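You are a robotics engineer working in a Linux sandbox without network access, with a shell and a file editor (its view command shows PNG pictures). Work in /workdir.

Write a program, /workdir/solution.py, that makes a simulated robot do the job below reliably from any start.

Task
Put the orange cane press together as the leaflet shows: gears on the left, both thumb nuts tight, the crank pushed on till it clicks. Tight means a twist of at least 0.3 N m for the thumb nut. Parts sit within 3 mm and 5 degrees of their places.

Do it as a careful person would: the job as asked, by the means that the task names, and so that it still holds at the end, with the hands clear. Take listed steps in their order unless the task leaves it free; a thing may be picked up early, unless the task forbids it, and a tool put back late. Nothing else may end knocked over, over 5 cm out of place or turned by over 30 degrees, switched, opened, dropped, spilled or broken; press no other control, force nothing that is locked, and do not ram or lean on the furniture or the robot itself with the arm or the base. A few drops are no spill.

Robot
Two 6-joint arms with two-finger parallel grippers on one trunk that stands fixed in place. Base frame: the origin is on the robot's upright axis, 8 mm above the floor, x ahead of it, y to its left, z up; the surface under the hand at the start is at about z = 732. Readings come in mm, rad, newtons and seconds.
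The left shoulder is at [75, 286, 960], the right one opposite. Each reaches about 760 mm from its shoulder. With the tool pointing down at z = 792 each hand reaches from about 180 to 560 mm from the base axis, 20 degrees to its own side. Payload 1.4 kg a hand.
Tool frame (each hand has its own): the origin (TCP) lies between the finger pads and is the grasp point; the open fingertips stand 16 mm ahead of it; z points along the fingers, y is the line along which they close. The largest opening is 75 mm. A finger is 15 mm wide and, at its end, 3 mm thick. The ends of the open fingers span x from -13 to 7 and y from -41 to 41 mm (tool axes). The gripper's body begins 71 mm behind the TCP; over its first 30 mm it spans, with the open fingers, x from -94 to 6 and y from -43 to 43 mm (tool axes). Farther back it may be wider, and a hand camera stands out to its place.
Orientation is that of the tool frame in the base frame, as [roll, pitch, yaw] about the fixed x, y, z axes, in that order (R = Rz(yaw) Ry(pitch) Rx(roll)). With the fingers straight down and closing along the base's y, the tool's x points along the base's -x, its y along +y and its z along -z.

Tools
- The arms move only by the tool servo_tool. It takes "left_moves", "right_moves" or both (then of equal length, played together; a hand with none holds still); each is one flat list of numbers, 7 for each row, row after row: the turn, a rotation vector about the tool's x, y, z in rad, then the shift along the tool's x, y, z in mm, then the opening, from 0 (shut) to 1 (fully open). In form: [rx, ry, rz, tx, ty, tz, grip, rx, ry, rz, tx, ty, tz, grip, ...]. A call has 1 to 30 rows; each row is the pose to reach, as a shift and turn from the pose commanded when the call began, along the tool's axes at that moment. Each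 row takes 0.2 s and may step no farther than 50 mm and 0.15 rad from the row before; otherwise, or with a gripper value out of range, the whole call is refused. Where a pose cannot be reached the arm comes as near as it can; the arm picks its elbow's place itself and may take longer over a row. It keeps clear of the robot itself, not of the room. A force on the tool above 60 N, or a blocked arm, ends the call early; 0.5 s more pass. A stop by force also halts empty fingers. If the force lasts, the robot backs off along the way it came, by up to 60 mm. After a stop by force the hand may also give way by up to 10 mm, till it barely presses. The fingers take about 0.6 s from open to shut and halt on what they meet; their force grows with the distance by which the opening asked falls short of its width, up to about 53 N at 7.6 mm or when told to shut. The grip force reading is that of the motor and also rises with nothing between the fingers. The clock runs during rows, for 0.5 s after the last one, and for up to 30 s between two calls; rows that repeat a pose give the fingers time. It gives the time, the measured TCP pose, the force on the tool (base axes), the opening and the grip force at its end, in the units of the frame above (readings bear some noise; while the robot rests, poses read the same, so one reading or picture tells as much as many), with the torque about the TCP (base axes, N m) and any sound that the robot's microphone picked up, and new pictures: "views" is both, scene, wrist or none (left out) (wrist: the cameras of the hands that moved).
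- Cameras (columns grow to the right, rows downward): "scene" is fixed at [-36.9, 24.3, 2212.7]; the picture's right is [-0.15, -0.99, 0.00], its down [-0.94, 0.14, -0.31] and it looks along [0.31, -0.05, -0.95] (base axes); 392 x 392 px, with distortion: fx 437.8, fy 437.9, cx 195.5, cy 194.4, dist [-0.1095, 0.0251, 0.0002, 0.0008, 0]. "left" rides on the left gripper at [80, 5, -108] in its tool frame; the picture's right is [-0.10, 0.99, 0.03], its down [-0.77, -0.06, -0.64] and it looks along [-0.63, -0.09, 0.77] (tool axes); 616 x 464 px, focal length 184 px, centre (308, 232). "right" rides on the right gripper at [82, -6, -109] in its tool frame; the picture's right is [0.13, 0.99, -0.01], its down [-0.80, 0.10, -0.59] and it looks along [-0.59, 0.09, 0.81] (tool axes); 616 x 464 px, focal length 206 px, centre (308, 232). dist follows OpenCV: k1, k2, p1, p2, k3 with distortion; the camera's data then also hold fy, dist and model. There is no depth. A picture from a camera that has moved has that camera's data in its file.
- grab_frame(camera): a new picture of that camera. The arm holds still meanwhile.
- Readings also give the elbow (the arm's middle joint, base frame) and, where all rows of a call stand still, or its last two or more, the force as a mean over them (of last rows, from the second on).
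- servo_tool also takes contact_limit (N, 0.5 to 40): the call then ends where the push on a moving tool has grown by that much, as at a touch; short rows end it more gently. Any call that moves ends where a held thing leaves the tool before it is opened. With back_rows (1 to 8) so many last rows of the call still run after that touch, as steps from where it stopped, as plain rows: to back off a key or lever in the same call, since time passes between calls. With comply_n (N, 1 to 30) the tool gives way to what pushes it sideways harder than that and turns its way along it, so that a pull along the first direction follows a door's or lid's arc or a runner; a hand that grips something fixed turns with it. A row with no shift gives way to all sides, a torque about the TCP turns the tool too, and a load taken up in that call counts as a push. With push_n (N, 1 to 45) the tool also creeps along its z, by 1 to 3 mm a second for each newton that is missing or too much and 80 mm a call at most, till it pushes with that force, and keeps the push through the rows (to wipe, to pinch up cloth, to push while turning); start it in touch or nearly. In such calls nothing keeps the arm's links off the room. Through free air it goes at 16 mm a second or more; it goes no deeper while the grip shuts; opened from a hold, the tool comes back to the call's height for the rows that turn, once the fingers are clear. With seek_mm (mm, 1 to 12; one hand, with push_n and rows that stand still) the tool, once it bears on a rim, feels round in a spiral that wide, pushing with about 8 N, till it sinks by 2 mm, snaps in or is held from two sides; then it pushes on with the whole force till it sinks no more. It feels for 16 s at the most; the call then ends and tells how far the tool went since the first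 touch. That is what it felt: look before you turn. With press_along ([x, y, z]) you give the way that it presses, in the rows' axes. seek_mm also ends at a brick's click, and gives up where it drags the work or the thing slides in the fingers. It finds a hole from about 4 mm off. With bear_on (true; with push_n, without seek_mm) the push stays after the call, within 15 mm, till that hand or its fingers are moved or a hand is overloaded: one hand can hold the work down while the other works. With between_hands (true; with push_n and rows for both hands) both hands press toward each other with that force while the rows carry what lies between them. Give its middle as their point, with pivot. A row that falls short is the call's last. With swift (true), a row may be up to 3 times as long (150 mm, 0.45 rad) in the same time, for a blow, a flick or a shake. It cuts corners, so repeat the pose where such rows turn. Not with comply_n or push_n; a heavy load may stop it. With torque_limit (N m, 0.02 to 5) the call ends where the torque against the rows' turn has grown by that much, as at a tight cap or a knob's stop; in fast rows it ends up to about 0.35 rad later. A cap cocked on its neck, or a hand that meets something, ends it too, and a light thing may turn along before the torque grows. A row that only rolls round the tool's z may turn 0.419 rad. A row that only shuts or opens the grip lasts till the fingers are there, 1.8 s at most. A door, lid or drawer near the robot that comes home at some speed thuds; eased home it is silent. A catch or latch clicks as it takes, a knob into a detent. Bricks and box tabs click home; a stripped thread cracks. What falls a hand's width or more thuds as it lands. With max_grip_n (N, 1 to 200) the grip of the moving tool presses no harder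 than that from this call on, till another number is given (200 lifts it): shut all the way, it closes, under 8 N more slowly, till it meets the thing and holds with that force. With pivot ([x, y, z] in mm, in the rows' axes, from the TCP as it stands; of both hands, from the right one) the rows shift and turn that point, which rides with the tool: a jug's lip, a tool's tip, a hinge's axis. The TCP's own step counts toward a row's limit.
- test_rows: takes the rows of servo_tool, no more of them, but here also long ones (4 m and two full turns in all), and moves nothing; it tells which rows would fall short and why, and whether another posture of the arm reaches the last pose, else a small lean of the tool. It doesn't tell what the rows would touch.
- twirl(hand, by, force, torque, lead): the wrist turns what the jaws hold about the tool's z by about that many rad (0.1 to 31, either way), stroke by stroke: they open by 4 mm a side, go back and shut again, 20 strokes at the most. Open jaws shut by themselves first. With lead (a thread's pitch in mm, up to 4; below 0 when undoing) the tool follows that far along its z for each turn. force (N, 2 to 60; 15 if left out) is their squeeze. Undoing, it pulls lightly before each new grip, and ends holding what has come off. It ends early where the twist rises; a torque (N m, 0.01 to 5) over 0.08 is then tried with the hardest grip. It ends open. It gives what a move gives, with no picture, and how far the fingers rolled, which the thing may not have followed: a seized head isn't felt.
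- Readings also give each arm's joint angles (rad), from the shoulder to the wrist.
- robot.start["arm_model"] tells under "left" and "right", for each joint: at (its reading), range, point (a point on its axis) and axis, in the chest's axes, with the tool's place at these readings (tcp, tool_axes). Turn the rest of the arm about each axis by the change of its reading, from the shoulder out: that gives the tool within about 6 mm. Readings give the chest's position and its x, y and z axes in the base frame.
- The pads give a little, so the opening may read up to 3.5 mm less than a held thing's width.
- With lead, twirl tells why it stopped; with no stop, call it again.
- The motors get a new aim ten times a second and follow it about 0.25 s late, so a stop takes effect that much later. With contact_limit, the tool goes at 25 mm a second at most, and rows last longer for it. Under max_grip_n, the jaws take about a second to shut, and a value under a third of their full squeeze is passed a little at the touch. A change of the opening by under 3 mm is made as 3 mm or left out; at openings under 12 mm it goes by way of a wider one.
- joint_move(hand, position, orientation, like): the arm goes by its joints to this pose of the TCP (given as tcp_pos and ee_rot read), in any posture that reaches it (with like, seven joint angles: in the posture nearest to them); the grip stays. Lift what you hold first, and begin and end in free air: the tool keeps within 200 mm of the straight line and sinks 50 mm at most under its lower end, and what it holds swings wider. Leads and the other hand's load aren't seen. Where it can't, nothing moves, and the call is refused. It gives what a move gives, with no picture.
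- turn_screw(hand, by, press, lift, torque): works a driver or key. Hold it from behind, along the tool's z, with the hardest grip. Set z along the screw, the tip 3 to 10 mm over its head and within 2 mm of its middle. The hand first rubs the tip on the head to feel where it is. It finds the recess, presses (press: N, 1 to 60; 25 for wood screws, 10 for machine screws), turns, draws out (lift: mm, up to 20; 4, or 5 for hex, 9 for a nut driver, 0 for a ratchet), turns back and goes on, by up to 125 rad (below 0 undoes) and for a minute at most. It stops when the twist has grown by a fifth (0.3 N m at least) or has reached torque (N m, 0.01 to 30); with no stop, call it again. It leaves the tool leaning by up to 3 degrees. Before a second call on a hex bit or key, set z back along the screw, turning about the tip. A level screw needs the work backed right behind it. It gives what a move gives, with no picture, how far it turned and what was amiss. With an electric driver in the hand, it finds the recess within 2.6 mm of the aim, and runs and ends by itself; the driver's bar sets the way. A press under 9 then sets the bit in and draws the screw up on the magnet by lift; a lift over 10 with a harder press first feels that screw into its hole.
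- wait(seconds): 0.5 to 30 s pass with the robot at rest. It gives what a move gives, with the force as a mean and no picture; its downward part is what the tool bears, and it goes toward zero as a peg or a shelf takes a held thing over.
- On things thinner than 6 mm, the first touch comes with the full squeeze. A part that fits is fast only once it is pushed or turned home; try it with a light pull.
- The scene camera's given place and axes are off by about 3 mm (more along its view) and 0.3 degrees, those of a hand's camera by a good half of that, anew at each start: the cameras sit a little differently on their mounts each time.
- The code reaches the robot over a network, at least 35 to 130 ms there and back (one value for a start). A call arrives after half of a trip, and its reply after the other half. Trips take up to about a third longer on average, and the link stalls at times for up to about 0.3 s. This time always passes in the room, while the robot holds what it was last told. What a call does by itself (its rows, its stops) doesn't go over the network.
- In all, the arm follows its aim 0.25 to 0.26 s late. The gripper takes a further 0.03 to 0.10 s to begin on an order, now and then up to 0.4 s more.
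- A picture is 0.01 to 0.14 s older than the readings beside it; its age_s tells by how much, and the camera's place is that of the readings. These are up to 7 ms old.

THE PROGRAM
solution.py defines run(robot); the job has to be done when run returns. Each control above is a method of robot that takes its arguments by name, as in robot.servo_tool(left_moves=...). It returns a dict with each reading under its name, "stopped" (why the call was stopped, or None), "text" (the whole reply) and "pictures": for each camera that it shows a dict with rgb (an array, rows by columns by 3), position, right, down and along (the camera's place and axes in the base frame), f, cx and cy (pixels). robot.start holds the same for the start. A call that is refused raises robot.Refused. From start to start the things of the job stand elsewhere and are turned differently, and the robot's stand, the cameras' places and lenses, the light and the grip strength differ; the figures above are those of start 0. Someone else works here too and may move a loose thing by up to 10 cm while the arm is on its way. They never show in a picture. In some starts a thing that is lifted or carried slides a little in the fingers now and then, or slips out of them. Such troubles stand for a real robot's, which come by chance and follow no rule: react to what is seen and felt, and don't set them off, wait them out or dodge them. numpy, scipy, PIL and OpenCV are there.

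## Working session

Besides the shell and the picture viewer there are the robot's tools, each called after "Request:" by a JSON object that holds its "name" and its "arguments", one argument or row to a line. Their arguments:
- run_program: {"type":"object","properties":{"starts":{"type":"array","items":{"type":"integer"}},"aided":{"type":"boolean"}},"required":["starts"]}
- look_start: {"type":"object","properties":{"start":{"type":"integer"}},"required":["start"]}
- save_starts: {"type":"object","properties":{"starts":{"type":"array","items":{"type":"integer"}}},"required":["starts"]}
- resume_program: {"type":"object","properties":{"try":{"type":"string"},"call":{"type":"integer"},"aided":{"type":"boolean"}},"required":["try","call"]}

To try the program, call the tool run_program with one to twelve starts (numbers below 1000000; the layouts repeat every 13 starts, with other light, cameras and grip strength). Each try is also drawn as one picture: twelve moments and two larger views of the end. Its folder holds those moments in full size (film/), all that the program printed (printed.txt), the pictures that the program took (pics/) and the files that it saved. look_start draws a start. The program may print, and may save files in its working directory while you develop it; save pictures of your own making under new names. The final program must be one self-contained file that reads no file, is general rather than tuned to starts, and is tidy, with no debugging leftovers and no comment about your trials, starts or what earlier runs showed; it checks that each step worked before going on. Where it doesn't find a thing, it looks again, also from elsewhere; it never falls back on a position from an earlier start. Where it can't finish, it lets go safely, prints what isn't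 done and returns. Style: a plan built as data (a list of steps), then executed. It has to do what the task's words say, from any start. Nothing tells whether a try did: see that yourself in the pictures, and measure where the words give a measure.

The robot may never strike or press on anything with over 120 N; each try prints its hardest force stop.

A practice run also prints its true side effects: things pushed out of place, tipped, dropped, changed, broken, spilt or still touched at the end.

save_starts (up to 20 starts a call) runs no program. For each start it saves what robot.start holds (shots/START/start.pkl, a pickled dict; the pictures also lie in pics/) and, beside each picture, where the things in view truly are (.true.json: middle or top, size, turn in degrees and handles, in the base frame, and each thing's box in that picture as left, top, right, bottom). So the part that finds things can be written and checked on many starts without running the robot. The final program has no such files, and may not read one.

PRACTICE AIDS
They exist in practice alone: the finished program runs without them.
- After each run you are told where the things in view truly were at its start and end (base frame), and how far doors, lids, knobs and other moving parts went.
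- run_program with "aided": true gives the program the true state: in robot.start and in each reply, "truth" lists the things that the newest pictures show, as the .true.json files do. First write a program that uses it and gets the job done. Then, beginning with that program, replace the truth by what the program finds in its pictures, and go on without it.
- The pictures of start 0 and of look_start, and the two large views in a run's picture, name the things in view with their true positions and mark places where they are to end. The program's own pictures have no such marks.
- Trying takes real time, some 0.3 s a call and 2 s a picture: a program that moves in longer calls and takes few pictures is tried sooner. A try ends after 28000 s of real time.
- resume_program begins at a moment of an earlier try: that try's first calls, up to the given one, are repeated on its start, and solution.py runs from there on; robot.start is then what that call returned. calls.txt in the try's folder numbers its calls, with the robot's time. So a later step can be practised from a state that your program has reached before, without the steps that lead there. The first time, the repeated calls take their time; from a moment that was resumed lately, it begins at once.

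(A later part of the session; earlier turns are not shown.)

```bash
cd /workdir && wc -l src/*.py && cat src/p9_*.py
```

```text
   173 src/p1_geometry.py
   208 src/p2_shapes.py
   221 src/p3_vision.py
    93 src/p4_things.py
   209 src/p5_filter.py
   253 src/p6_world.py
   181 src/p7_hand.py
   323 src/p8_planner.py
   472 src/p9_work.py
  2133 total
# ------------------------------------------------------------------------------------- the work

SURVEY = ((-15, 340, 1020, 5), (5, 430, 1060, 28), (35, 420, 1060, 25), (55, 350, 1020, 5))
MOST_MOVES, MOST_REFITS = 24, 3
TIGHT, EMPTY = 0.5, 0.9
GROPING = np.array([0.6 * math.sqrt(k) * turn("z", 2.4 * k)[:2, 0] for k in range(24)])


class Worker:
    """Looks, moves and fetches things. `out` lists the hands that are not parked, in the order in which they came."""

    def __init__(self, robot):
        self.robot, self.belief = robot, Filter()
        self.hands = [Hand(robot, side, self.belief) for side in SIDES]
        self.world = World(self.belief, self.hands, robot.start["pictures"]["scene"])
        self.hands[0].partner, self.hands[1].partner = self.hands[::-1]
        self.out, self.surveys = [], 0

    def scene(self):
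        return self.world.scene_view(self.robot.grab_frame(camera="scene")["pictures"]["scene"])

    def begin(self):
        """Lifts both arms and swings them aside."""
        for hand in self.hands:
            hand.rest_here()
            lifted, parked = hand.q - (0, 0.35, 0, 0, 0, 0), stance(hand.side, *PARKED)
            hand.glide([lifted, np.r_[parked[0], lifted[1:]], parked], opening=FULL_OPENING)
            hand.rest_here()

    def look_around(self):
        """Views of the whole table from all cameras, each time from slightly other places."""
        self.park()
        views, change = [self.scene()], (0, 10, -10)[self.surveys % 3] * np.array([1, 0, -1, 0])
        self.surveys += 1
        for hand in self.hands:
            for place in SURVEY + change:
                hand.glide([stance(hand.side, *place)], opening=FULL_OPENING)
                views.insert(1, self.world.hand_view(hand, hand.picture()))
            hand.glide([stance(hand.side, *place) for place in (SURVEY[2], SURVEY[1], PARKED)])
        return views

    def survey(self, extra=()):
        """Finds the frame, and the parts that are not known yet or no longer where they were."""
        world, views = self.world, self.look_around()

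        def rating(thing):
            return max(world.observe(view, thing) for view in views) if thing else UNSEEN

        untouched = world.frame is None
        if untouched:
            world.frame = world.discover(views[:1] if self.surveys == 1 else views, FRAME, (np.abs(AREA_X - 480) < 230) & (np.abs(AREA_Y) < 350))
            if rating(world.frame) < LIKELY:
                world.things, world.frame = [], None
                raise Setback("the frame is not seen")
            world.find_table_top(views)
        else:
            for thing in [thing for thing in [world.frame] + world.loose_things() if rating(thing) < LIKELY and thing.kind.grips]:
                world.forget(thing)
        wanted = ON_THE_TABLE + extra
        for kind in wanted:
            if len(world.find(kind)) < wanted.count(kind):
                thing = world.discover(views, kind, world.table_top * world.trust, kind.rests + kind.falls * (not untouched))
                if thing and rating(thing) < (SURE if kind in extra else UNSEEN):
                    world.forget(thing)
            if kind is BLUE and untouched:
                world.find_rest(views)

    def travel(self, hand, q, opening=None):
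        route = [hand.q, *Room(self.world, hand, beside=[hand.partner.q]).route(q, max(hand.width, opening or 0))]
        hand.drag = (hand.drag + USUAL_DRAG) / 2
        hand.glide(route[1:], opening=opening)
        hand.weigh(route[-2])

    def go(self, hand, tool, opening=None, alone=True):
        """Takes a hand to a pose by a clear way; if it is to be alone, the other one makes room first."""
        if alone:
            self.park(but=hand)
        self.out += [hand] * (hand not in self.out)
        self.travel(hand, hand.joints(tool), opening)

    def park(self, but=None):
        while self.out not in ([], [but]):
            self.travel(self.out[-1], stance(self.out[-1].side, *PARKED))
            self.out.pop()

    def look(self, hand, subject=None):
        """Takes a picture with a hand's camera and learns from the things near it, but for the subject."""
        world = self.world
        view = world.hand_view(hand, hand.picture())
        hand.forget_views()
        world.observe(view, world.frame, 0.42)
        for thing in world.loose_things():
            if thing is not subject and norm(origin(thing.pose() - view.pose())) < 330:
                self.belief.loosen(thing.place, world.lying(thing.place.value, 0.7, 0.02))
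                world.observe(view, thing, 0.5)
        return view

    def watch(self, hand, thing, beside=None):
        """Takes a hand to where its camera sees a thing well, alone or beside the other one at these postures."""
        hand.tried.append(best_view(self.world, hand, thing, beside))
        self.go(hand, hand.tried[-1], FULL_OPENING, not beside)

    def look_at_load(self, thing):
        """Sees how a thing sits in the fingers, as it may have slid."""
        views = [self.look(hand, thing) for hand in self.out[::-1]]
        if not self.world.track(views, thing, twist_spread((0.4, 0.1, 0.4), (0.004, 0.012, 0.004), inv(thing.place.value))):
            raise Setback(f"the {thing.kind.name} is not seen in the fingers")

    def make_sure(self, hand, thing, tool):
        """Looks whether a thing is still at its place. Gives a tool pose at the thing, set right by that look."""
        world, grip = self.world, inv(thing.pose()) @ tool
        if world.confirm(self.look(hand, thing), thing) < LIKELY:
            world.trust[around(thing.pose(), 30)] *= 0.6
            world.forget(thing)
            raise Setback(f"the {thing.kind.name} is gone")
        if np.abs(difference(thing.pose() @ grip, tool) / tolerance(15, 15, 15, 14)).max() > 1:
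            raise Setback(f"the {thing.kind.name} is not where it was")
        return thing.pose() @ grip

    def draw_nearer(self, thing):
        """Drags a thing that cannot be gripped where it lies."""
        hand, tool, way = best_pull(self.world, thing)
        hand.tried.append(tool)
        self.go(hand, raised(tool, 40 * Z), 0)
        tool = self.make_sure(hand, thing, tool)
        hand.feel(between(hand.pose(), tool, 4))
        hand.rub(np.vstack([[tool] * 3, between(tool, raised(tool, way), 5)]), 5)
        hand.slide(raised(tool, way + 50 * Z))
        place = raised(thing.place.value, way)
        self.belief.reset(thing.place, place, self.world.lying(place, 10, 0.2))
        self.world.confirm(self.look(hand, thing), thing)

    def seize(self, hand, thing, tool, way, grip, width):
        """Comes down a way to a tool pose at a thing and shuts the fingers on it."""
        opening = opening_for(width)
        hand.glide(hand.line(hand.pose(), raised(tool, 40 * unit(way)), raised(tool, 5 * Z)), 12, opening)
        hand.settle(raised(tool, 4 * Z), tolerance(1.5, 1.5, 4, 2), tries=4)
        hand.settle(tool, tolerance(2, 2, 1.3, 2.5), tries=4)
        arrived = np.abs(difference(hand.pose(), tool) / tolerance(6, 6, 4, 7)).max() < 1
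        if arrived:
            hand.grip(0)
        if not max(EMPTY, width - 3.5) < hand.width < width + 1.5:
            hand.grip(opening)
            hand.slide(raised(tool, way))
            raise Setback(f"the fingers {'missed' if arrived else 'did not get to'} the {thing.kind.name}")
        place = twist(untwist(inv(hand.pose()) @ tool) * (1, 0, 1, 0, 1, 0)) @ inv(grip)
        self.world.hand_over(thing, hand, place, twist_spread((2.5, 0.7, 2.5), (0.015, 0.02, 0.015), inv(place)))
        hand.bear(thing.kind.weight, apply(place, [thing.kind.balance])[0])

    def pick(self, thing, planner):
        """Takes a thing from the table."""
        choice = planner.best_grip(thing, self.out[:1])
        if choice is None:
            return self.draw_nearer(thing)
        hand, grip, width = choice
        tool = thing.pose() @ grip
        hand.tried.append(tool)
        self.go(hand, raised(tool, way_out(tool)), FULL_OPENING)
        self.seize(hand, thing, self.make_sure(hand, thing, tool), way_out(tool), grip, width)
        thing.home, thing.grip = thing.pose(), inv(thing.place.value)
        hand.slide(raised(hand.pose(), way_out(tool)))

    def lay(self, hand, thing, spot):
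        """Lowers the held thing onto the spot below it, by touch, and lets it go."""
        world = self.world
        hand.feel(between(hand.pose(), spot @ inv(thing.place.value), 2))
        place = shift(*(origin(thing.pose()) - origin(spot))[:2]) @ inv(world.table.pose()) @ spot
        hand.release(20)
        world.hand_over(thing, world.table, place, world.lying(place, 3, 0.08))
        hand.slide(raised(hand.pose(), way_out(hand.pose())))

    def set_down(self, hand, thing, spot):
        self.go(hand, raised(spot, 45 * Z) @ inv(thing.place.value))
        self.look_at_load(thing)
        hand.feel(between(hand.pose(), raised(spot, 10 * Z) @ inv(thing.place.value), 4))
        if hand.settle(raised(spot, 7 * Z), tolerance(4, 4, 4, 1.5), thing.place.value, tries=3) > 2.5:
            self.world.trust[around(spot, 30)] *= 0.9
            hand.slide(raised(hand.pose(), 30 * Z))
            raise Setback("something lies in the way")
        self.lay(hand, thing, spot)

    def put_back(self, thing):
        """Lays the held thing where it was taken from."""
        thing.place.value = inv(thing.grip)
        self.go(thing.carrier, raised(thing.home, way_out(thing.home @ thing.grip)) @ thing.grip)
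        self.lay(thing.carrier, thing, thing.home)

    def enter(self, hand, thing, step, release):
        """Brings the held thing into the mouth of its seat; if it meets the rim, tries a little aside.

        Gives its poses on the way in, by the way that is left.
        """
        world, mouth = self.world, step.entry

        def on_way(left, aside=0.0):
            way = max(left - step.drops[release], 0) * step.direction + aside
            return world.frame.pose() @ world.sized(raised(step.releases[release], way))

        tools = np.array([on_way(left) for left in (0, step.entry, step.entry + step.hover)]) @ inv(thing.place.value)
        hand.tried.append(tools[0])
        self.go(hand, tools[-1])
        with contextlib.suppress(Setback):
            margins = np.array([15 * Z, 20 * SIDES[hand.side] * Y, -50 * tools[0, :3, 2]])
            self.watch(hand.partner, thing, list(hand.joints(raised(tools[:, None], margins).reshape(-1, 4, 4))))
        self.look_at_load(thing)
        for aside in step.play * GROPING[:step.tries] @ [X, np.cross(X, step.direction)]:
            hand.drag = (hand.drag + USUAL_DRAG) / 2
            hand.slide(*(on_way(mouth + spare, aside) @ inv(thing.place.value) for spare in (12, 9)))
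            axes = world.frame.pose()[:3, :3]
            turns, tangent = hand.arc(axes @ step.direction, thing.place.value)
            axes += np.outer(tangent - axes @ step.direction, step.direction)
            for _ in range(3):
                self.look_at_load(thing)
                before = thing.pose()
                miss = hand.settle(raised(on_way(mouth, aside), 7 * tangent), step.aim, thing.place.value, axes)
                if miss < 1 and norm(origin(thing.pose() - before)) < 6:
                    break
            for beyond in (0, 6):
                hand.swing(turns * (step.entry - step.probe - beyond - self.way_left(thing, step)))
                depth = step.entry - self.way_left(thing, step)
                if depth > 0.7 * step.probe:
                    return on_way
            mouth = step.entry - np.clip(depth - 3, -2.5, 2.5)
        hand.slide(on_way(step.entry + step.hover) @ inv(thing.place.value))
        raise Setback(f"the {thing.kind.name} did not find its way in")

    def way_left(self, thing, step):
        """How far a thing is from its seat along the way in, going by its foremost corner."""
        world, corners = self.world, thing.kind.shape.corners
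        now = apply(world.sized(inv(world.frame.pose()) @ thing.pose(), -1), corners)
        return (now @ step.direction).min() - (apply(step.seat, corners) @ step.direction).min()

    def let_go(self, hand, thing, step, release, way):
        world, seat = self.world, self.world.sized(step.seat)
        left_at = world.frame.pose() @ raised(seat, step.drops[release] * step.direction)
        thing.last_hold = hand, inv(left_at) @ hand.pose(), way, inv(thing.place.value), hand.width
        hand.release(step.slack)
        world.hand_over(thing, world.frame, seat, twist_spread(1.5, 0.03))
        hand.slide(raised(hand.pose(), way))

    def lower_in(self, hand, thing, step, release):
        """Lowers the held thing into its seat and lets it go. It is lined up anew at each stop and where it snags."""
        on_way, drop = self.enter(hand, thing, step, release), step.drops[release]
        stops, snags = [*step.stops, drop], 0
        while snags < 3:
            hand.feel(between(hand.pose(), on_way(stops[0]) @ inv(thing.place.value), 3))
            left = self.way_left(thing, step) + 2
            if left > stops[0] + 8:
                snags += 1
            else:
                left = stops.pop(0)
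                if not stops:
                    return self.let_go(hand, thing, step, release, origin(on_way(step.entry + step.hover) - thing.pose()))
            with contextlib.suppress(Setback):
                self.look_at_load(thing)
            hand.settle(on_way(left), tolerance(0.8, 0.7, 2.5, 1.0), thing.place.value, self.world.frame.pose(), 5)
        hand.slide(on_way(step.entry + step.hover) @ inv(thing.place.value))
        raise Setback(f"the {thing.kind.name} did not go in")

    def push_on(self, hand, thing, step, release):
        """Slides the held crank onto its shaft, pushes ever harder till it clicks, and tries it with a light pull."""
        on_way, clicks = self.enter(hand, thing, step, release), hand.clicks
        inwards, hub = -self.world.frame.pose()[:3, :3] @ step.direction, thing.place.value
        for force, (x, z) in zip(range(3, 60, 3), np.vstack([0 * GROPING[:6], 6 * GROPING])):
            if hand.clicks == clicks and (force < 10 or self.way_left(thing, step) < 6):
                hand.push(force * inwards, hub @ shift(x, 0, z))
        for force in (10, 4, 0, -3, -4):
            hand.push(force * inwards, hub)
        if hand.clicks == clicks or self.way_left(thing, step) > 11:
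            hand.feel(between(hand.pose(), on_way(step.entry + step.hover) @ inv(hub), 4))
            if self.way_left(thing, step) > step.entry:
                raise Setback(f"the {thing.kind.name} did not click")
        for force in (1.5, 0):
            hand.push(force * inwards, hub)
        thing.fitted = True
        self.let_go(hand, thing, step, release, -50 * hand.pose()[:3, 2])

    def take_out(self, thing):
        """Takes a thing out of the frame as it was put in. Tells whether the fingers can get at it."""
        hand, approach, way, grip, width = thing.last_hold
        tool = thing.pose() @ approach
        if np.isinf(Room(self.world, hand, thing).crowding(tool, way, opening_for(width))):
            return False
        self.go(hand, raised(tool, way), opening_for(width))
        self.look(hand)
        self.seize(hand, thing, thing.pose() @ approach, way, grip, width)
        hand.slide(raised(tool, way))
        return True

    def check_seat(self, thing, step):
        """Looks whether a thing has come to its seat, from ever more sides if in doubt. If not, it is taken out again."""
        world, seat, views = self.world, self.world.sized(step.seat), []
        places = raised(seat, np.arange(0, step.entry, 7)[:, None] * step.direction)
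        for hand in 2 * sorted(self.hands, key=lambda hand: hand not in self.out[:1]):
            with contextlib.suppress(Setback):
                self.watch(hand, thing)
                views.append(self.look(hand, thing))
            seen = world.locate(views, thing, places, lambda _: twist_spread((1.5, 1.5, 2.5), 0.04)) >= LIKELY
            off = norm(difference(thing.place.value, seat) / step.within) > 1
            if seen and not off:
                break
        if not seen:
            self.survey((thing.kind,))
            if len(world.find(thing.kind)) > ON_THE_TABLE.count(thing.kind):
                world.forget(thing)
                raise Setback(f"the {thing.kind.name} has fallen out")
        elif off and thing.refits < MOST_REFITS:
            thing.refits += 1
            if self.take_out(thing):
                raise Setback(f"the {thing.kind.name} did not sit right")
        world.hand_over(thing, world.frame, seat, twist_spread(0.5, 0.01))
        thing.fitted = True

    def screw_down(self, nut, step):
        """Turns a nut down its stud, stroke by stroke, till it sits on the plate and has twice withstood the twist."""
        world, seat = self.world, self.world.sized(step.seat)
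        hand, stroke = best_stroke(world, world.frame.pose() @ seat, nut)
        world.hand_over(nut, world.frame, raised(seat, THREAD_LENGTH * Z), twist_spread((0.4, 0.4, 4), (0.01, 0.01, 0.2)))
        hand.tried.append(nut.pose() @ stroke[0])
        self.go(hand, raised(hand.tried[-1], 35 * Z), NUT_WIDTH + 18)
        stops = misses = 0
        for _ in range(round(3 * math.pi * THREAD_LENGTH / THREAD_PITCH / STROKE_STEP / (len(stroke) - 1))):
            self.belief.loosen(nut.place, twist_spread((0, 0, 1), (0, 0, 0.1)))
            misses = misses + 1 if world.observe(self.look(hand, nut), nut) < LIKELY else 0
            height = max(0, (nut.place.value - seat)[2, 3])
            if stops > 1 or misses > 2:
                break
            tools = world.frame.pose() @ raised(seat, height * Z) @ stroke
            hand.slide(tools[0])
            hand.settle(tools[0], tolerance(2, 2, 1.5, 3), tries=2)
            hand.grip(0)
            if abs(hand.width - NUT_WIDTH * world.scale) > 4:
                misses = 3
            else:
                stops = 0 if hand.rub(tools[1:], 5 * (height > 6), torque_limit=TIGHT) else stops + 1
            hand.grip(NUT_WIDTH + 18)
            way_back = hand.joints(tools[::-1])
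            hand.glide(way_back[norm(way_back - hand.q).argmin():], 50)
        hand.slide(raised(hand.pose(), 35 * Z))
        nut.fitted = stops > 1 and height < 2.5
        if not nut.fitted:
            raise Setback("the nut did not go down tight")

    def advance(self, step, planner):
        """Does the next thing that the step needs. Tells whether the step is done."""
        world = self.world
        parts = [thing for thing in world.find(step.kind) if not thing.fitted]
        if not parts:
            raise Setback(f"no {step.kind.name} is seen")
        thing = min(parts, key=lambda part: (part.carrier is world.table, norm(origin(part.pose() - world.frame.pose()))))
        if thing.carrier is world.table:
            self.pick(thing, planner)
        elif thing.carrier is world.frame:
            step.finish(self, thing, step)
        else:
            try:
                self.look_at_load(thing)
                release, spot = planner.best_place(thing)
            except Setback:
                self.put_back(thing)
                raise
            if spot is None:
                step.fit(self, thing.carrier, thing, step, release)
            else:
                self.set_down(thing.carrier, thing, spot)
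        return thing.fitted

    def held_things(self):
        return [thing for thing in self.world.things if thing.carrier in self.hands]

    def take_stock(self, kind):
        """Notes what has slipped from the fingers, and looks for parts if none of this kind is left to fit."""
        for thing in self.held_things():
            if thing.carrier.width <= EMPTY:
                thing.carrier.release(12)
                self.world.forget(thing)
        if all(thing.fitted for thing in self.world.find(kind)):
            self.survey()

    def carry_out(self, step):
        planner = None
        for hand in self.hands:
            hand.tried.clear()
        for _ in range(MOST_MOVES):
            try:
                self.take_stock(step.kind)
                planner = planner or Planner(self.world, step)
                if self.advance(step, planner):
                    return True
            except (Setback, self.robot.Refused) as setback:
                print(f"{step.title}: {setback}")
        for thing in self.held_things():
            with contextlib.suppress(Setback, self.robot.Refused):
                self.put_back(thing)
        return False


# ------------------------------------------------------------------------------------- the plan

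@dataclass(eq=False)
class Step:
    """One part to fit. It comes to its `seat` in the frame against `direction`, and meets its guides `entry` before.

    It is lined up there within `aim`, held in one of the `attitudes`, and let go one of the `drops` short of the seat.
    """
    title: str
    kind: Kind
    seat: np.ndarray
    attitudes: np.ndarray
    entry: float
    aim: np.ndarray
    play: float
    hover: float = 38
    drops: tuple = (0,)
    direction: tuple = (0, 0, 1)
    stops: tuple = ()
    slack: float = 12
    within: tuple = tuple(tolerance(5, 5, 6, 8))
    probe: float = 8
    tries: int = 8
    fit: callable = Worker.lower_in
    finish: callable = Worker.check_seat

    def __post_init__(self):
        self.direction = np.array(self.direction, float)
        which, self.drops = grid(np.arange(len(self.attitudes)), self.drops)
        self.releases = raised(self.seat @ self.attitudes[which], self.drops[:, None] * self.direction)


EITHER_WAY = turn("z", np.array([0, math.pi]))
ANY_TURN = np.arange(0, 360, 15) * DEG
FAR_EDGE_UP = np.vstack([shift(-54, 0, 16.5) @ turn("y", -tilt * DEG) @ shift(54, 0, -16.5) @ EITHER_WAY for tilt in (25, 30, 35)])


def bearing_steps(kind, height, drops):
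    return [Step(f"{side} {kind.name}", kind, shift(0, -SIDES[side] * CHEEK_Y, height), EITHER_WAY, POST_TOP - height,
                 tolerance(0.9, 0.45, 3.5, (1.8, 1.8, 1.0)), 1.0, drops=drops) for side in SIDES]


def roller_step(kind, height):
    return Step(kind.name, kind, shift(z=height), turn("y", ANY_TURN), POST_TOP + 22 - height, tolerance(2.5, 1.5, 5, 1.5), 2.0, 30, (1, 5), stops=(30,))


def nut_step(side):
    seat = shift(SIDES[side] * STUD_X, -SIDES[side] * CHEEK_Y, POST_TOP + PLATE_THICKNESS)
    return Step(f"{side} thumb nut", NUT, seat, turn("z", ANY_TURN), STUD_TOP - seat[2, 3], tolerance(0.4, 0.4, 3.5, (1.5, 1.5, 8)), 0.8, 25,
                (THREAD_LENGTH,), finish=Worker.screw_down)


PLAN = [
    Step("juice pan", PAN, shift(z=BASE_TOP), FAR_EDGE_UP, POST_TOP - BASE_TOP, tolerance(3.0, 1.2, 5, 1.5), 2.0, 25,
         stops=(60, 14, 3), slack=9, within=tolerance(2.8, 2.8, 4, 5)),
    *bearing_steps(BRASS, SLOT_FOOT, (16, 24, 32, 40, 48)),
    roller_step(GREEN, GREEN_AXIS),
    *bearing_steps(WHITE, GREEN_AXIS, (0, 8, 16, 24)),
    roller_step(BLUE, BLUE_AXIS),
    *bearing_steps(BLACK, BLUE_AXIS, (8, 14)),
    Step("top plate", PLATE, shift(z=POST_TOP), EITHER_WAY, STUD_TOP - POST_TOP, tolerance(0.55, 0.55, 3, (1.3, 1.3, 0.4)), 1.2, 25),
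    *map(nut_step, SIDES),
    Step("crank", CRANK, shift(0, 18 - BLUE_END, BLUE_AXIS), turn("y", np.arange(-90, 91, 15) * DEG), 18,
         tolerance(0.4, 3.5, 0.4, (1.2, 5, 1.2)), 1.0, 25, direction=(0, -1, 0), probe=15, tries=24, fit=Worker.push_on),
]


def run(robot):
    worker = Worker(robot)
    with contextlib.suppress(Setback, robot.Refused):
        worker.begin()
    undone = list(itertools.dropwhile(worker.carry_out, PLAN))
    with contextlib.suppress(Setback, robot.Refused):
        worker.park()
    print("Not done: " + ", ".join(step.title for step in undone) if undone else "The press is put together.")
```

```bash
cd /workdir && cat src/p7_*.py && cat dev/harness.py && ls dev && ls
```

```text
# ------------------------------------------------------------------------------- moving a hand

FULL_OPENING = 75
LIGHT_TOUCH = 11
MOST_BEND = 0.475
LEVERS = np.array([450, 450, 350, 250, 200, 130])
STIFFNESS = 1000 * np.array([80, 80, 80, 10, 10, 10])
ROWS_LATE = np.array([0.3, 0.3, 0.3, 1, 1, 1])
USUAL_DRAG = DEG * np.array([[-0.45, -1.25, -0.9, -0.72, -0.6, -0.6], [0.36, 1.15, 1.1, 0.65, 0.52, 0.52]])
JOINT_SETS = np.array(list(itertools.product((0.0, 1.0), repeat=6)))[1:]


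class Setback(Exception):
    """Something did not go as meant; the step goes on from how things are now."""


def tolerance(x, y, z, degrees):
    return np.r_[x, y, z, np.ones(3) * degrees * DEG]


def paced(waypoints, mm):
    """Rows along joint waypoints that start and end gently, about `mm` apart."""
    q = np.array(waypoints)
    along = np.r_[0, np.cumsum(norm(np.diff(q, axis=0) * LEVERS))]
    at = along[-1] * (1 - np.cos(np.linspace(0, math.pi, math.ceil(along[-1] / mm) + 2)[1:])) / 2
    return np.stack([np.interp(at, along, joint) for joint in q.T], 1)


def subdivided(side, q, longest):
    """The rows after the first, cut up where they are more than so many plain rows long, and the pieces of each."""
    T = forward(side, q)
    steps = difference(T[1:], T[:-1])
    pieces = 1 + (np.maximum(norm(steps[:, :3]) / 45, norm(steps[:, 3:]) / 0.14) / longest).astype(int)
    return np.vstack([np.linspace(a, b, n + 1)[1:] for a, b, n in zip(q, q[1:], pieces)]), pieces


class Hand(Arm):
    """Drives an arm. A joint stirs only once its aim leads by its drag (backwards, forwards).

    That drag and the `weight` of the load, which hangs at `load_point` in the tool frame, are learnt.
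    Tool poses that were `tried` in a step are shunned for the rest of it.
    """

    def __init__(self, robot, side, belief):
        super().__init__(side, belief, robot.start, robot.start["pictures"][side])
        self.robot, self.aim, self.opening = robot, self.q, self.width
        self.drag, self.clicks = USUAL_DRAG.copy(), 0
        self.tried = []
        self.bear(0.0)

    def bear(self, weight, point=(0, 0, 0)):
        self.weight, self.weight_variance, self.load_point = weight, (0.5 * weight)**2, shift(*point)

    def picture(self):
        return self.robot.grab_frame(camera=self.side)["pictures"][self.side]

    def rest_here(self):
        """Sets the aim to where the arm is, so that it is known again."""
        self.aim = self.q
        T = forward(self.side, self.q)
        with contextlib.suppress(self.robot.Refused):
            self.take(self.robot.joint_move(hand=self.side, position=origin(T).tolist(),
                                            orientation=Rotation.from_matrix(T[:3, :3]).as_euler("xyz").tolist()))

    def play(self, aims, openings=None, **limits):
        """Plays rows of joint aims and openings in mm. Tells whether they ran through without meeting a limit."""
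        aims = np.clip(aims, np.maximum(JOINT_LOW, (-9, -9, STRETCHED + 0.03, -9, -9, -9)), JOINT_HIGH)
        aims, pieces = subdivided(self.side, np.vstack([self.aim, aims]), 1 if limits else 3)
        openings = np.repeat(np.clip(self.opening if openings is None else openings, 0 * pieces, FULL_OPENING), pieces)
        for first in range(0, len(aims), 30):
            chunk, grip = aims[first:first + 30], openings[first:first + 30]
            rows = untwist(inv(forward(self.side, self.aim)) @ forward(self.side, chunk))
            moves = np.c_[rows[:, 3:], rows[:, :3], grip / FULL_OPENING].ravel().tolist()
            reply = self.robot.servo_tool(**{self.side + "_moves": moves}, **(limits or {"swift": True}))
            self.take(reply)
            self.aim, self.opening = chunk[-1], grip[-1]
            self.clicks += bool(re.search("heard.*(snap|click)", reply["text"]))
            if reply["stopped"] or "out of reach" in reply["text"]:
                self.partner.take(reply)
                self.partner.rest_here()
                self.rest_here()
                if limits:
                    return False
                raise Setback(f"the {self.side} arm stopped short: {reply['stopped'] or 'out of reach'}")
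        return True

    def bend(self, q, force, point):
        """The lead of the aims at which a point that rides with the tool exerts a force."""
        return force @ jacobian(self.side, q, point)[:3] / STIFFNESS

    def band(self, q):
        """The leads between which the joints stick. Their drag grows as the arm reaches out."""
        growth = 1 + np.array([0, 0.5, 0.3, 0.45, 0, 0]) * (gravity_load(q)[1] - 0.95)
        return self.drag * growth + self.bend(q, self.weight * Z, self.load_point)

    def lead(self, q, direction=0.0):
        """How far the aims should lead for joints that move this way (-1 to 1)."""
        back, forth = self.band(q)
        return (back + forth) / 2 + 0.46 * (forth - back) * direction

    def grip(self, opening):
        self.play([self.q + self.lead(self.q)] * 3, opening)

    def release(self, spare):
        """Opens the fingers by that much, and takes the aims back just as the load goes."""
        laden = self.q + self.lead(self.q)
        self.bear(0.0)
        self.play([laden] + [self.q + self.lead(self.q)] * 3, self.width + spare)

    def aims(self, path):
        steps = np.diff([self.q, *path, path[-1]], axis=0)
        leads = [self.lead(q, np.tanh(step / (0.005 * DEG))) for q, step in zip(path, steps)]
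        return path + leads + ROWS_LATE * np.vstack([(steps[:-2] + steps[1:-1]) / 2, np.zeros(6)])

    def glide(self, waypoints, mm=35, opening=None):
        self.play(self.aims(paced([self.q, *waypoints], mm)), opening)

    def weigh(self, before):
        """Learns the weight of the load from how the joints trail after a move through free air."""
        moved = np.abs(self.q - before) > DEG
        surplus = (self.aim - self.q - self.lead(self.q, 1.08 * np.sign(self.q - before)))[moved]
        slope = self.bend(self.q, Z, self.load_point)[moved]
        self.weight_variance /= 1 + self.weight_variance * slope @ slope / (0.3 * DEG)**2
        self.weight += self.weight_variance * slope @ surplus / (0.3 * DEG)**2

    def line(self, *poses):
        """Joint waypoints for straight ways between tool poses."""
        return list(self.joints(np.vstack([between(A, B, 8) for A, B in zip(poses, poses[1:])])))

    def slide(self, *poses, mm=12):
        self.glide(self.line(self.pose(), *poses), mm)

    def feel(self, poses):
        """Follows tool poses row by row, but stops at a light touch."""
        return self.play(self.aims(self.joints(np.array(poses))), contact_limit=LIGHT_TOUCH)

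    def rub(self, poses, press, **limits):
        """Follows tool poses while the fingertips press down."""
        path = self.joints(np.vstack([poses, poses[-1:]]))
        return self.play(self.aims(path) + [self.bend(q, -press * Z, shift(z=PAD)) for q in path], **limits)

    def push(self, force, point):
        """Exerts a force, and no torque, at a point that rides with the tool."""
        way = np.linalg.solve(jacobian(self.side, self.q, point), np.r_[force, 0, 0, 0])
        bend = self.bend(self.q, force, point)
        self.play([self.q + self.lead(self.q, np.tanh(600 * way)) + bend / max(1, np.abs(bend).max() / MOST_BEND)] * 3)

    def arc(self, direction, point):
        """The one of the two shoulder joints that moves a point most nearly this way, as joint turns and way for each mm."""
        motion = jacobian(self.side, self.q, point)[:3, :2].T
        joint = np.abs(unit(motion) @ direction).argmax()
        return np.eye(6)[joint] / (motion[joint] @ direction), motion[joint] / (motion[joint] @ direction)

    def swing(self, turns):
        """Turns joints slowly while the others stick, which is the truest move the arm can make."""
        return self.play(self.aims(np.linspace(self.q, self.q + turns, 9)[1:]), contact_limit=LIGHT_TOUCH)

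    def pulse(self, turns):
        """Turns some joints a little by a short push past their drag."""
        q, direction = self.q, np.sign(turns)
        which, yielding = ((direction > 0).astype(int), np.arange(6)), np.array([0.6, 1.3, 1.2, 0.8, 0.5, 0.5])
        push = q + np.where(direction, self.band(q)[which] + turns / yielding, self.lead(q))
        self.play([push, push, q + turns + self.lead(q)])
        gone = (self.q - q) * direction
        missing = (np.abs(turns) - gone) / yielding * np.where(gone > 0.04 * DEG, 0.6, 1.0)
        self.drag[which] += direction * np.clip(missing, -0.4 * DEG, 0.3 * DEG)

    def settle(self, goal, within, point=np.eye(4), axes=np.eye(4), tries=8):
        """Brings a frame that rides with the tool to a goal, within a tolerance along the given axes."""
        weigh, drag = np.kron(np.eye(2), inv(axes[:3, :3])) / within[:, None], self.drag.copy()
        for left in range(tries, -1, -1):
            error = weigh @ difference(goal, self.pose() @ point)
            miss = np.abs(error).max()
            if miss < 1 or not left:
                self.drag = self.drag if miss < 2 else (self.drag + 2 * drag) / 3
                return miss
            J = weigh @ jacobian(self.side, self.q, point)
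            used = J.T * JOINT_SETS[:, :, None]
            turns = np.linalg.solve(used @ used.swapaxes(1, 2) + spread(0.15 * norm(J.T)), used @ error[:, None])[..., 0]
            scatter = JOINT_SETS * norm(J.T) * np.hypot(DEG * np.array([0.05, 0.08, 0.08, 0.06, 0.05, 0.05]), 0.15 * turns)
            self.pulse(np.clip(turns[np.hypot(norm(turns @ J.T - error), norm(scatter)).argmin()], -2 * DEG, 2 * DEG))
from dv import *
import traceback,json
class Proxy:
    def __init__(s,r): s.r=r; s.start=r.start; s.Refused=r.Refused; s.n=0; s.L=[]; s.truth=None; s.clock=0; s.k=0; s.swung=0; s.last=-9; s.rs=[]
    def __getattr__(s,name):
        def f(**k):
            s.n+=1; o=getattr(s.r,name)(**k); s.L.append((s.n,name,k,{a:b for a,b in o.items() if a!='pictures'}))
            if o.get('truth') and o.get('pictures'): s.truth=o['truth']
            for c,p in (o.get('pictures') or {}).items():
                os.makedirs('raw',exist_ok=True); cv2.imwrite(f'raw/{s.n}.png',p['rgb'][...,::-1]); json.dump({a:np.array(b).tolist() for a,b in p.items() if a!='rgb'},open(f'raw/{s.n}.json','w'))
            s.clock=o.get('clock',s.clock)
            for l in o['text'].split('\n'):
                if any(x in l.lower() for x in('sound','heard','click','thud','crack')) or l.startswith('stopped') and 'grew' not in l and 'touch' not in l: print(f'   [{s.n}] !!',l[:200])
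            return o
        return f
def install(P,cfg):
    def trace(cls,name,fmt):
        f=getattr(cls,name)
        def g(*a,**k):
            n=P.n; r=f(*a,**k); t=fmt(r,*a,**k)
            if t: print(f'  [{n}-{P.n}] {name}',t)
            return r
        setattr(cls,name,g)
    def fs(r,h,goal,within,point=np.eye(4),axes=np.eye(4),*a,**k): return f'{r:.1f} '+str((np.kron(np.eye(2),inv(axes[:3,:3]))@difference(h.pose()@point,goal)*np.repeat([1,1/DEG],3)).round(1))+f' F{h.force.round()}'
    trace(Hand,'settle',fs)
    trace(Hand,'grip',lambda r,h,o,*a,**k:f'{o:.0f} -> {h.width}')
    trace(Hand,'weigh',lambda r,h,*a:h.weight and f'{h.weight:.2f} +-{h.weight_variance**.5:.2f} F{h.force.round()}')
    def fg(r,h,wp,*a,**k):
        if sys._getframe(2).f_code.co_name in('slide',): return 'off '+str((difference(h.pose(),h.pose(wp[-1]))*np.repeat([1,1/DEG],3)).round(1))+f' F{h.force.round()}'
    trace(Hand,'feel',lambda r,h,p:f'{r} off '+str((difference(h.pose(),p[-1])*np.repeat([1,1/DEG],3)).round(1))+f' F{h.force.round()}')
    if cfg.get('GLIDES'): trace(Hand,'glide',fg)
    trace(Hand,'play',lambda r,h,*a,**k:P.A.append((P.n,h.side,h.aim,h.q,h.force,h.moment,h.width,h.drag.copy())))
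    trace(Planner,'best_grip',lambda r,p,t,*a:r and f'{r[0].side} at {origin(t.pose()).round()} tilt {math.acos(-(t.pose()@r[1])[2,2])/DEG:.0f}')
    trace(Hand,'push',lambda r,h,f,p:f'{norm(f):.0f} F{h.force.round()}')
    wl=Worker.way_left
    def way_left(w,t,s):
        r=wl(w,t,s); f=sys._getframe(1)
        if f.f_code.co_name=='enter' and P.swung==P.n: P.swung=0; print(f'  depth {s.entry-r:.1f}',t.carrier.force)
        elif f.f_code.co_name in('lower_in','push_on'): print(f'  left {r:.1f}')
        return r
    Worker.way_left=way_left
    trace(Hand,'swing',lambda r,h,t:setattr(P,'swung',P.n))
    def fc(r,w,t,s):
        W=w.world; m=[x for x in P.truth or () if t.kind.name in x['name']]; x=m and min(m,key=lambda x:norm(centre(W,t)-x['centre']))
        return f"off {(difference(P.loc,W.sized(s.seat))*np.repeat([1,1/DEG],3)).round(1)} "+(f"truth {x['centre']} {x['yaw']} {x['tilt']}" if x else '')
    for s in PLAN:
        if s.finish is Worker.check_seat: s.finish=lambda w,t,s:w.check_seat(t,s)
    trace(Worker,'check_seat',fc)
    def fl(r,w,v,t,*a): P.loc=t.place.value; return t.carrier is w.frame and f'{r:.2f}'
    trace(World,'locate',fl)
    trace(Worker,'survey',lambda r,w,*a:f'scale {w.world.scale:.3f} {origin(w.world.frame.pose()).round()} '+' '.join(t.kind.name[:5]+str(origin(t.pose()).round().astype(int)[:2]) for t in w.world.loose_things()))
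    ob=World.observe; P.A=[]; os.makedirs('ov',exist_ok=True)
    def observe(w,v,t,*a,**k):
        b=inv(w.frame.pose())@t.pose(); r=ob(w,v,t,*a,**k); who=sys._getframe(1).f_code.co_name
        if t is w.frame: v.fr=r
        P.rs.append(r)
        if who not in("look","survey","track","rating") and not (a and a[0]==np.inf) and not who.startswith("<"):
            d=difference(inv(w.frame.pose())@t.pose(),b)*np.repeat([1,1/DEG],3); R=lambda x:'-' if x is None else '%.2f'%x
            print(f'  [{P.n}] {who} {R(r)} frame {R(getattr(v,"fr",None))} moved {d.round(1)}'+(' true '+str((-terr(w,t,P.truth)[0]+origin(w.frame.pose())).round(1)) if P.truth and terr(w,t,P.truth)[0] is not None else ''))
            cv2.imwrite(f'ov/{P.n}.jpg',label(draw(v,[(x.kind.shape,w.body(x),w.blockers(v,x)) for x in [t]+[x for x in w.things if x is w.frame or x.carrier is w.frame and x is not t]],3,crop=60,size=(520,520)),f'{P.n} {who} {R(r)}'))
        return r
    World.observe=observe
    tr=World.track
    def track(w,views,t,*a):
        b=inv(w.frame.pose())@t.pose(); P.rs=[]; r=tr(w,views,t,*a); d=difference(inv(w.frame.pose())@t.pose(),b)*np.repeat([1,1/DEG],3)
        m=[x for x in P.truth or () if t.kind.name in x['name']]; x=m and min(m,key=lambda x:norm(centre(w,t)-x['centre']))
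        print(f'  [{P.n}] track',*(round(100*x) for x in P.rs),'fr',*(round(100*getattr(v,'fr',0)) for v in views),f'moved {d.round(1)}'+(f" true {(x['centre']-centre(w,t)+origin(w.frame.pose())).round(1)} tilt {math.acos(min(1,t.pose()[2,2]))/DEG:.1f}/{x['tilt']}" if x else ''))
        for k,v in enumerate(views): cv2.imwrite(f'ov/{P.n+1-len(views)+k}.jpg',label(draw(v,[(x.kind.shape,w.body(x),w.blockers(v,x)) for x in [t]+[x for x in w.things if x is w.frame or x.carrier is w.frame and x is not t]],3,crop=45,size=(520,520)),f'{P.n+1-len(views)+k}'))
        return r
    World.track=track
def run(robot):
    sys.stdout=open('log.txt','w',buffering=1); cfg={}; exec(open('/workdir/dev/cfg.py').read(),globals(),cfg); P=Proxy(robot); install(P,cfg); t0=time.process_time()
    adv=Worker.advance
    def advance(w,step,planner):
        P.k=getattr(P,'k',0)+1 if getattr(P,'last',-9)>=P.n-1 else 0; P.last=P.n
        if P.k>2: raise RuntimeError('stuck')
        save((w,PLAN.index(step),P.n),f's{P.n}.pkl'); print(f'[{P.n}] {step.title} t={P.clock:.0f} cpu={time.process_time()-t0:.0f}'); return adv(w,step,planner)
    Worker.advance=advance
    try:
        if cfg.get('RESUME'): w,first,P.n=load('/workdir/runs/'+cfg['RESUME'],P)
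        else: w,first=Worker(P),0; w.begin()
        if 'pre' in cfg: cfg['pre'](w,P)
        for i in cfg.get('STEPS',range(99)):
            if first<=i<len(PLAN) and not w.carry_out(PLAN[i]): print('GAVE UP'); break
        if 'STEPS' not in cfg: w.park()
        save((w,i+1 if 'i' in dir() else first,P.n),f's{P.n}.pkl'); print('END',P.n,P.clock,time.process_time()-t0)
        if 'post' in cfg: cfg['post'](w,P)
    except Exception: traceback.print_exc(file=sys.stdout)
    pickle.dump((P.L,P.A),open('L.pkl','wb'))
__pycache__
a.txt
b.txt
be0.py
build.py
c1.py
cal0.py
cfg.py
crop0.py
drift.py
drift2.py
dv.py
e1.py
ed.py
fr0.py
fr1.pkl
fr1.py
gm.py
gr0.py
harness.py
k0.py
kin0.py
lag.py
lay.py
lf.py
lg
mkobs.py
mkobs2.py
mont.py
obs014.pkl
obs019.pkl
ov.py
ovn.py
pa0.py
pl.py
pl2.py
posneg.pkl
press.py
rp.py
sh0.py
sm.py
src_033
sv.py
sv2.py
sv3.py
sw.py
t1.py
t2.py
t3.py
t4.py
t5.py
t6.py
t7.py
t8.py
tv.py
vis0.py
w0.pkl
w1.pkl
w10.pkl
w12.pkl
w2.pkl
w3.pkl
w4.pkl
w5.pkl
w6.pkl
w7.pkl
w8.pkl
w9.pkl
z1.py
zoom.py
dev
pics
runs
shots
solution.py
src
start0
```

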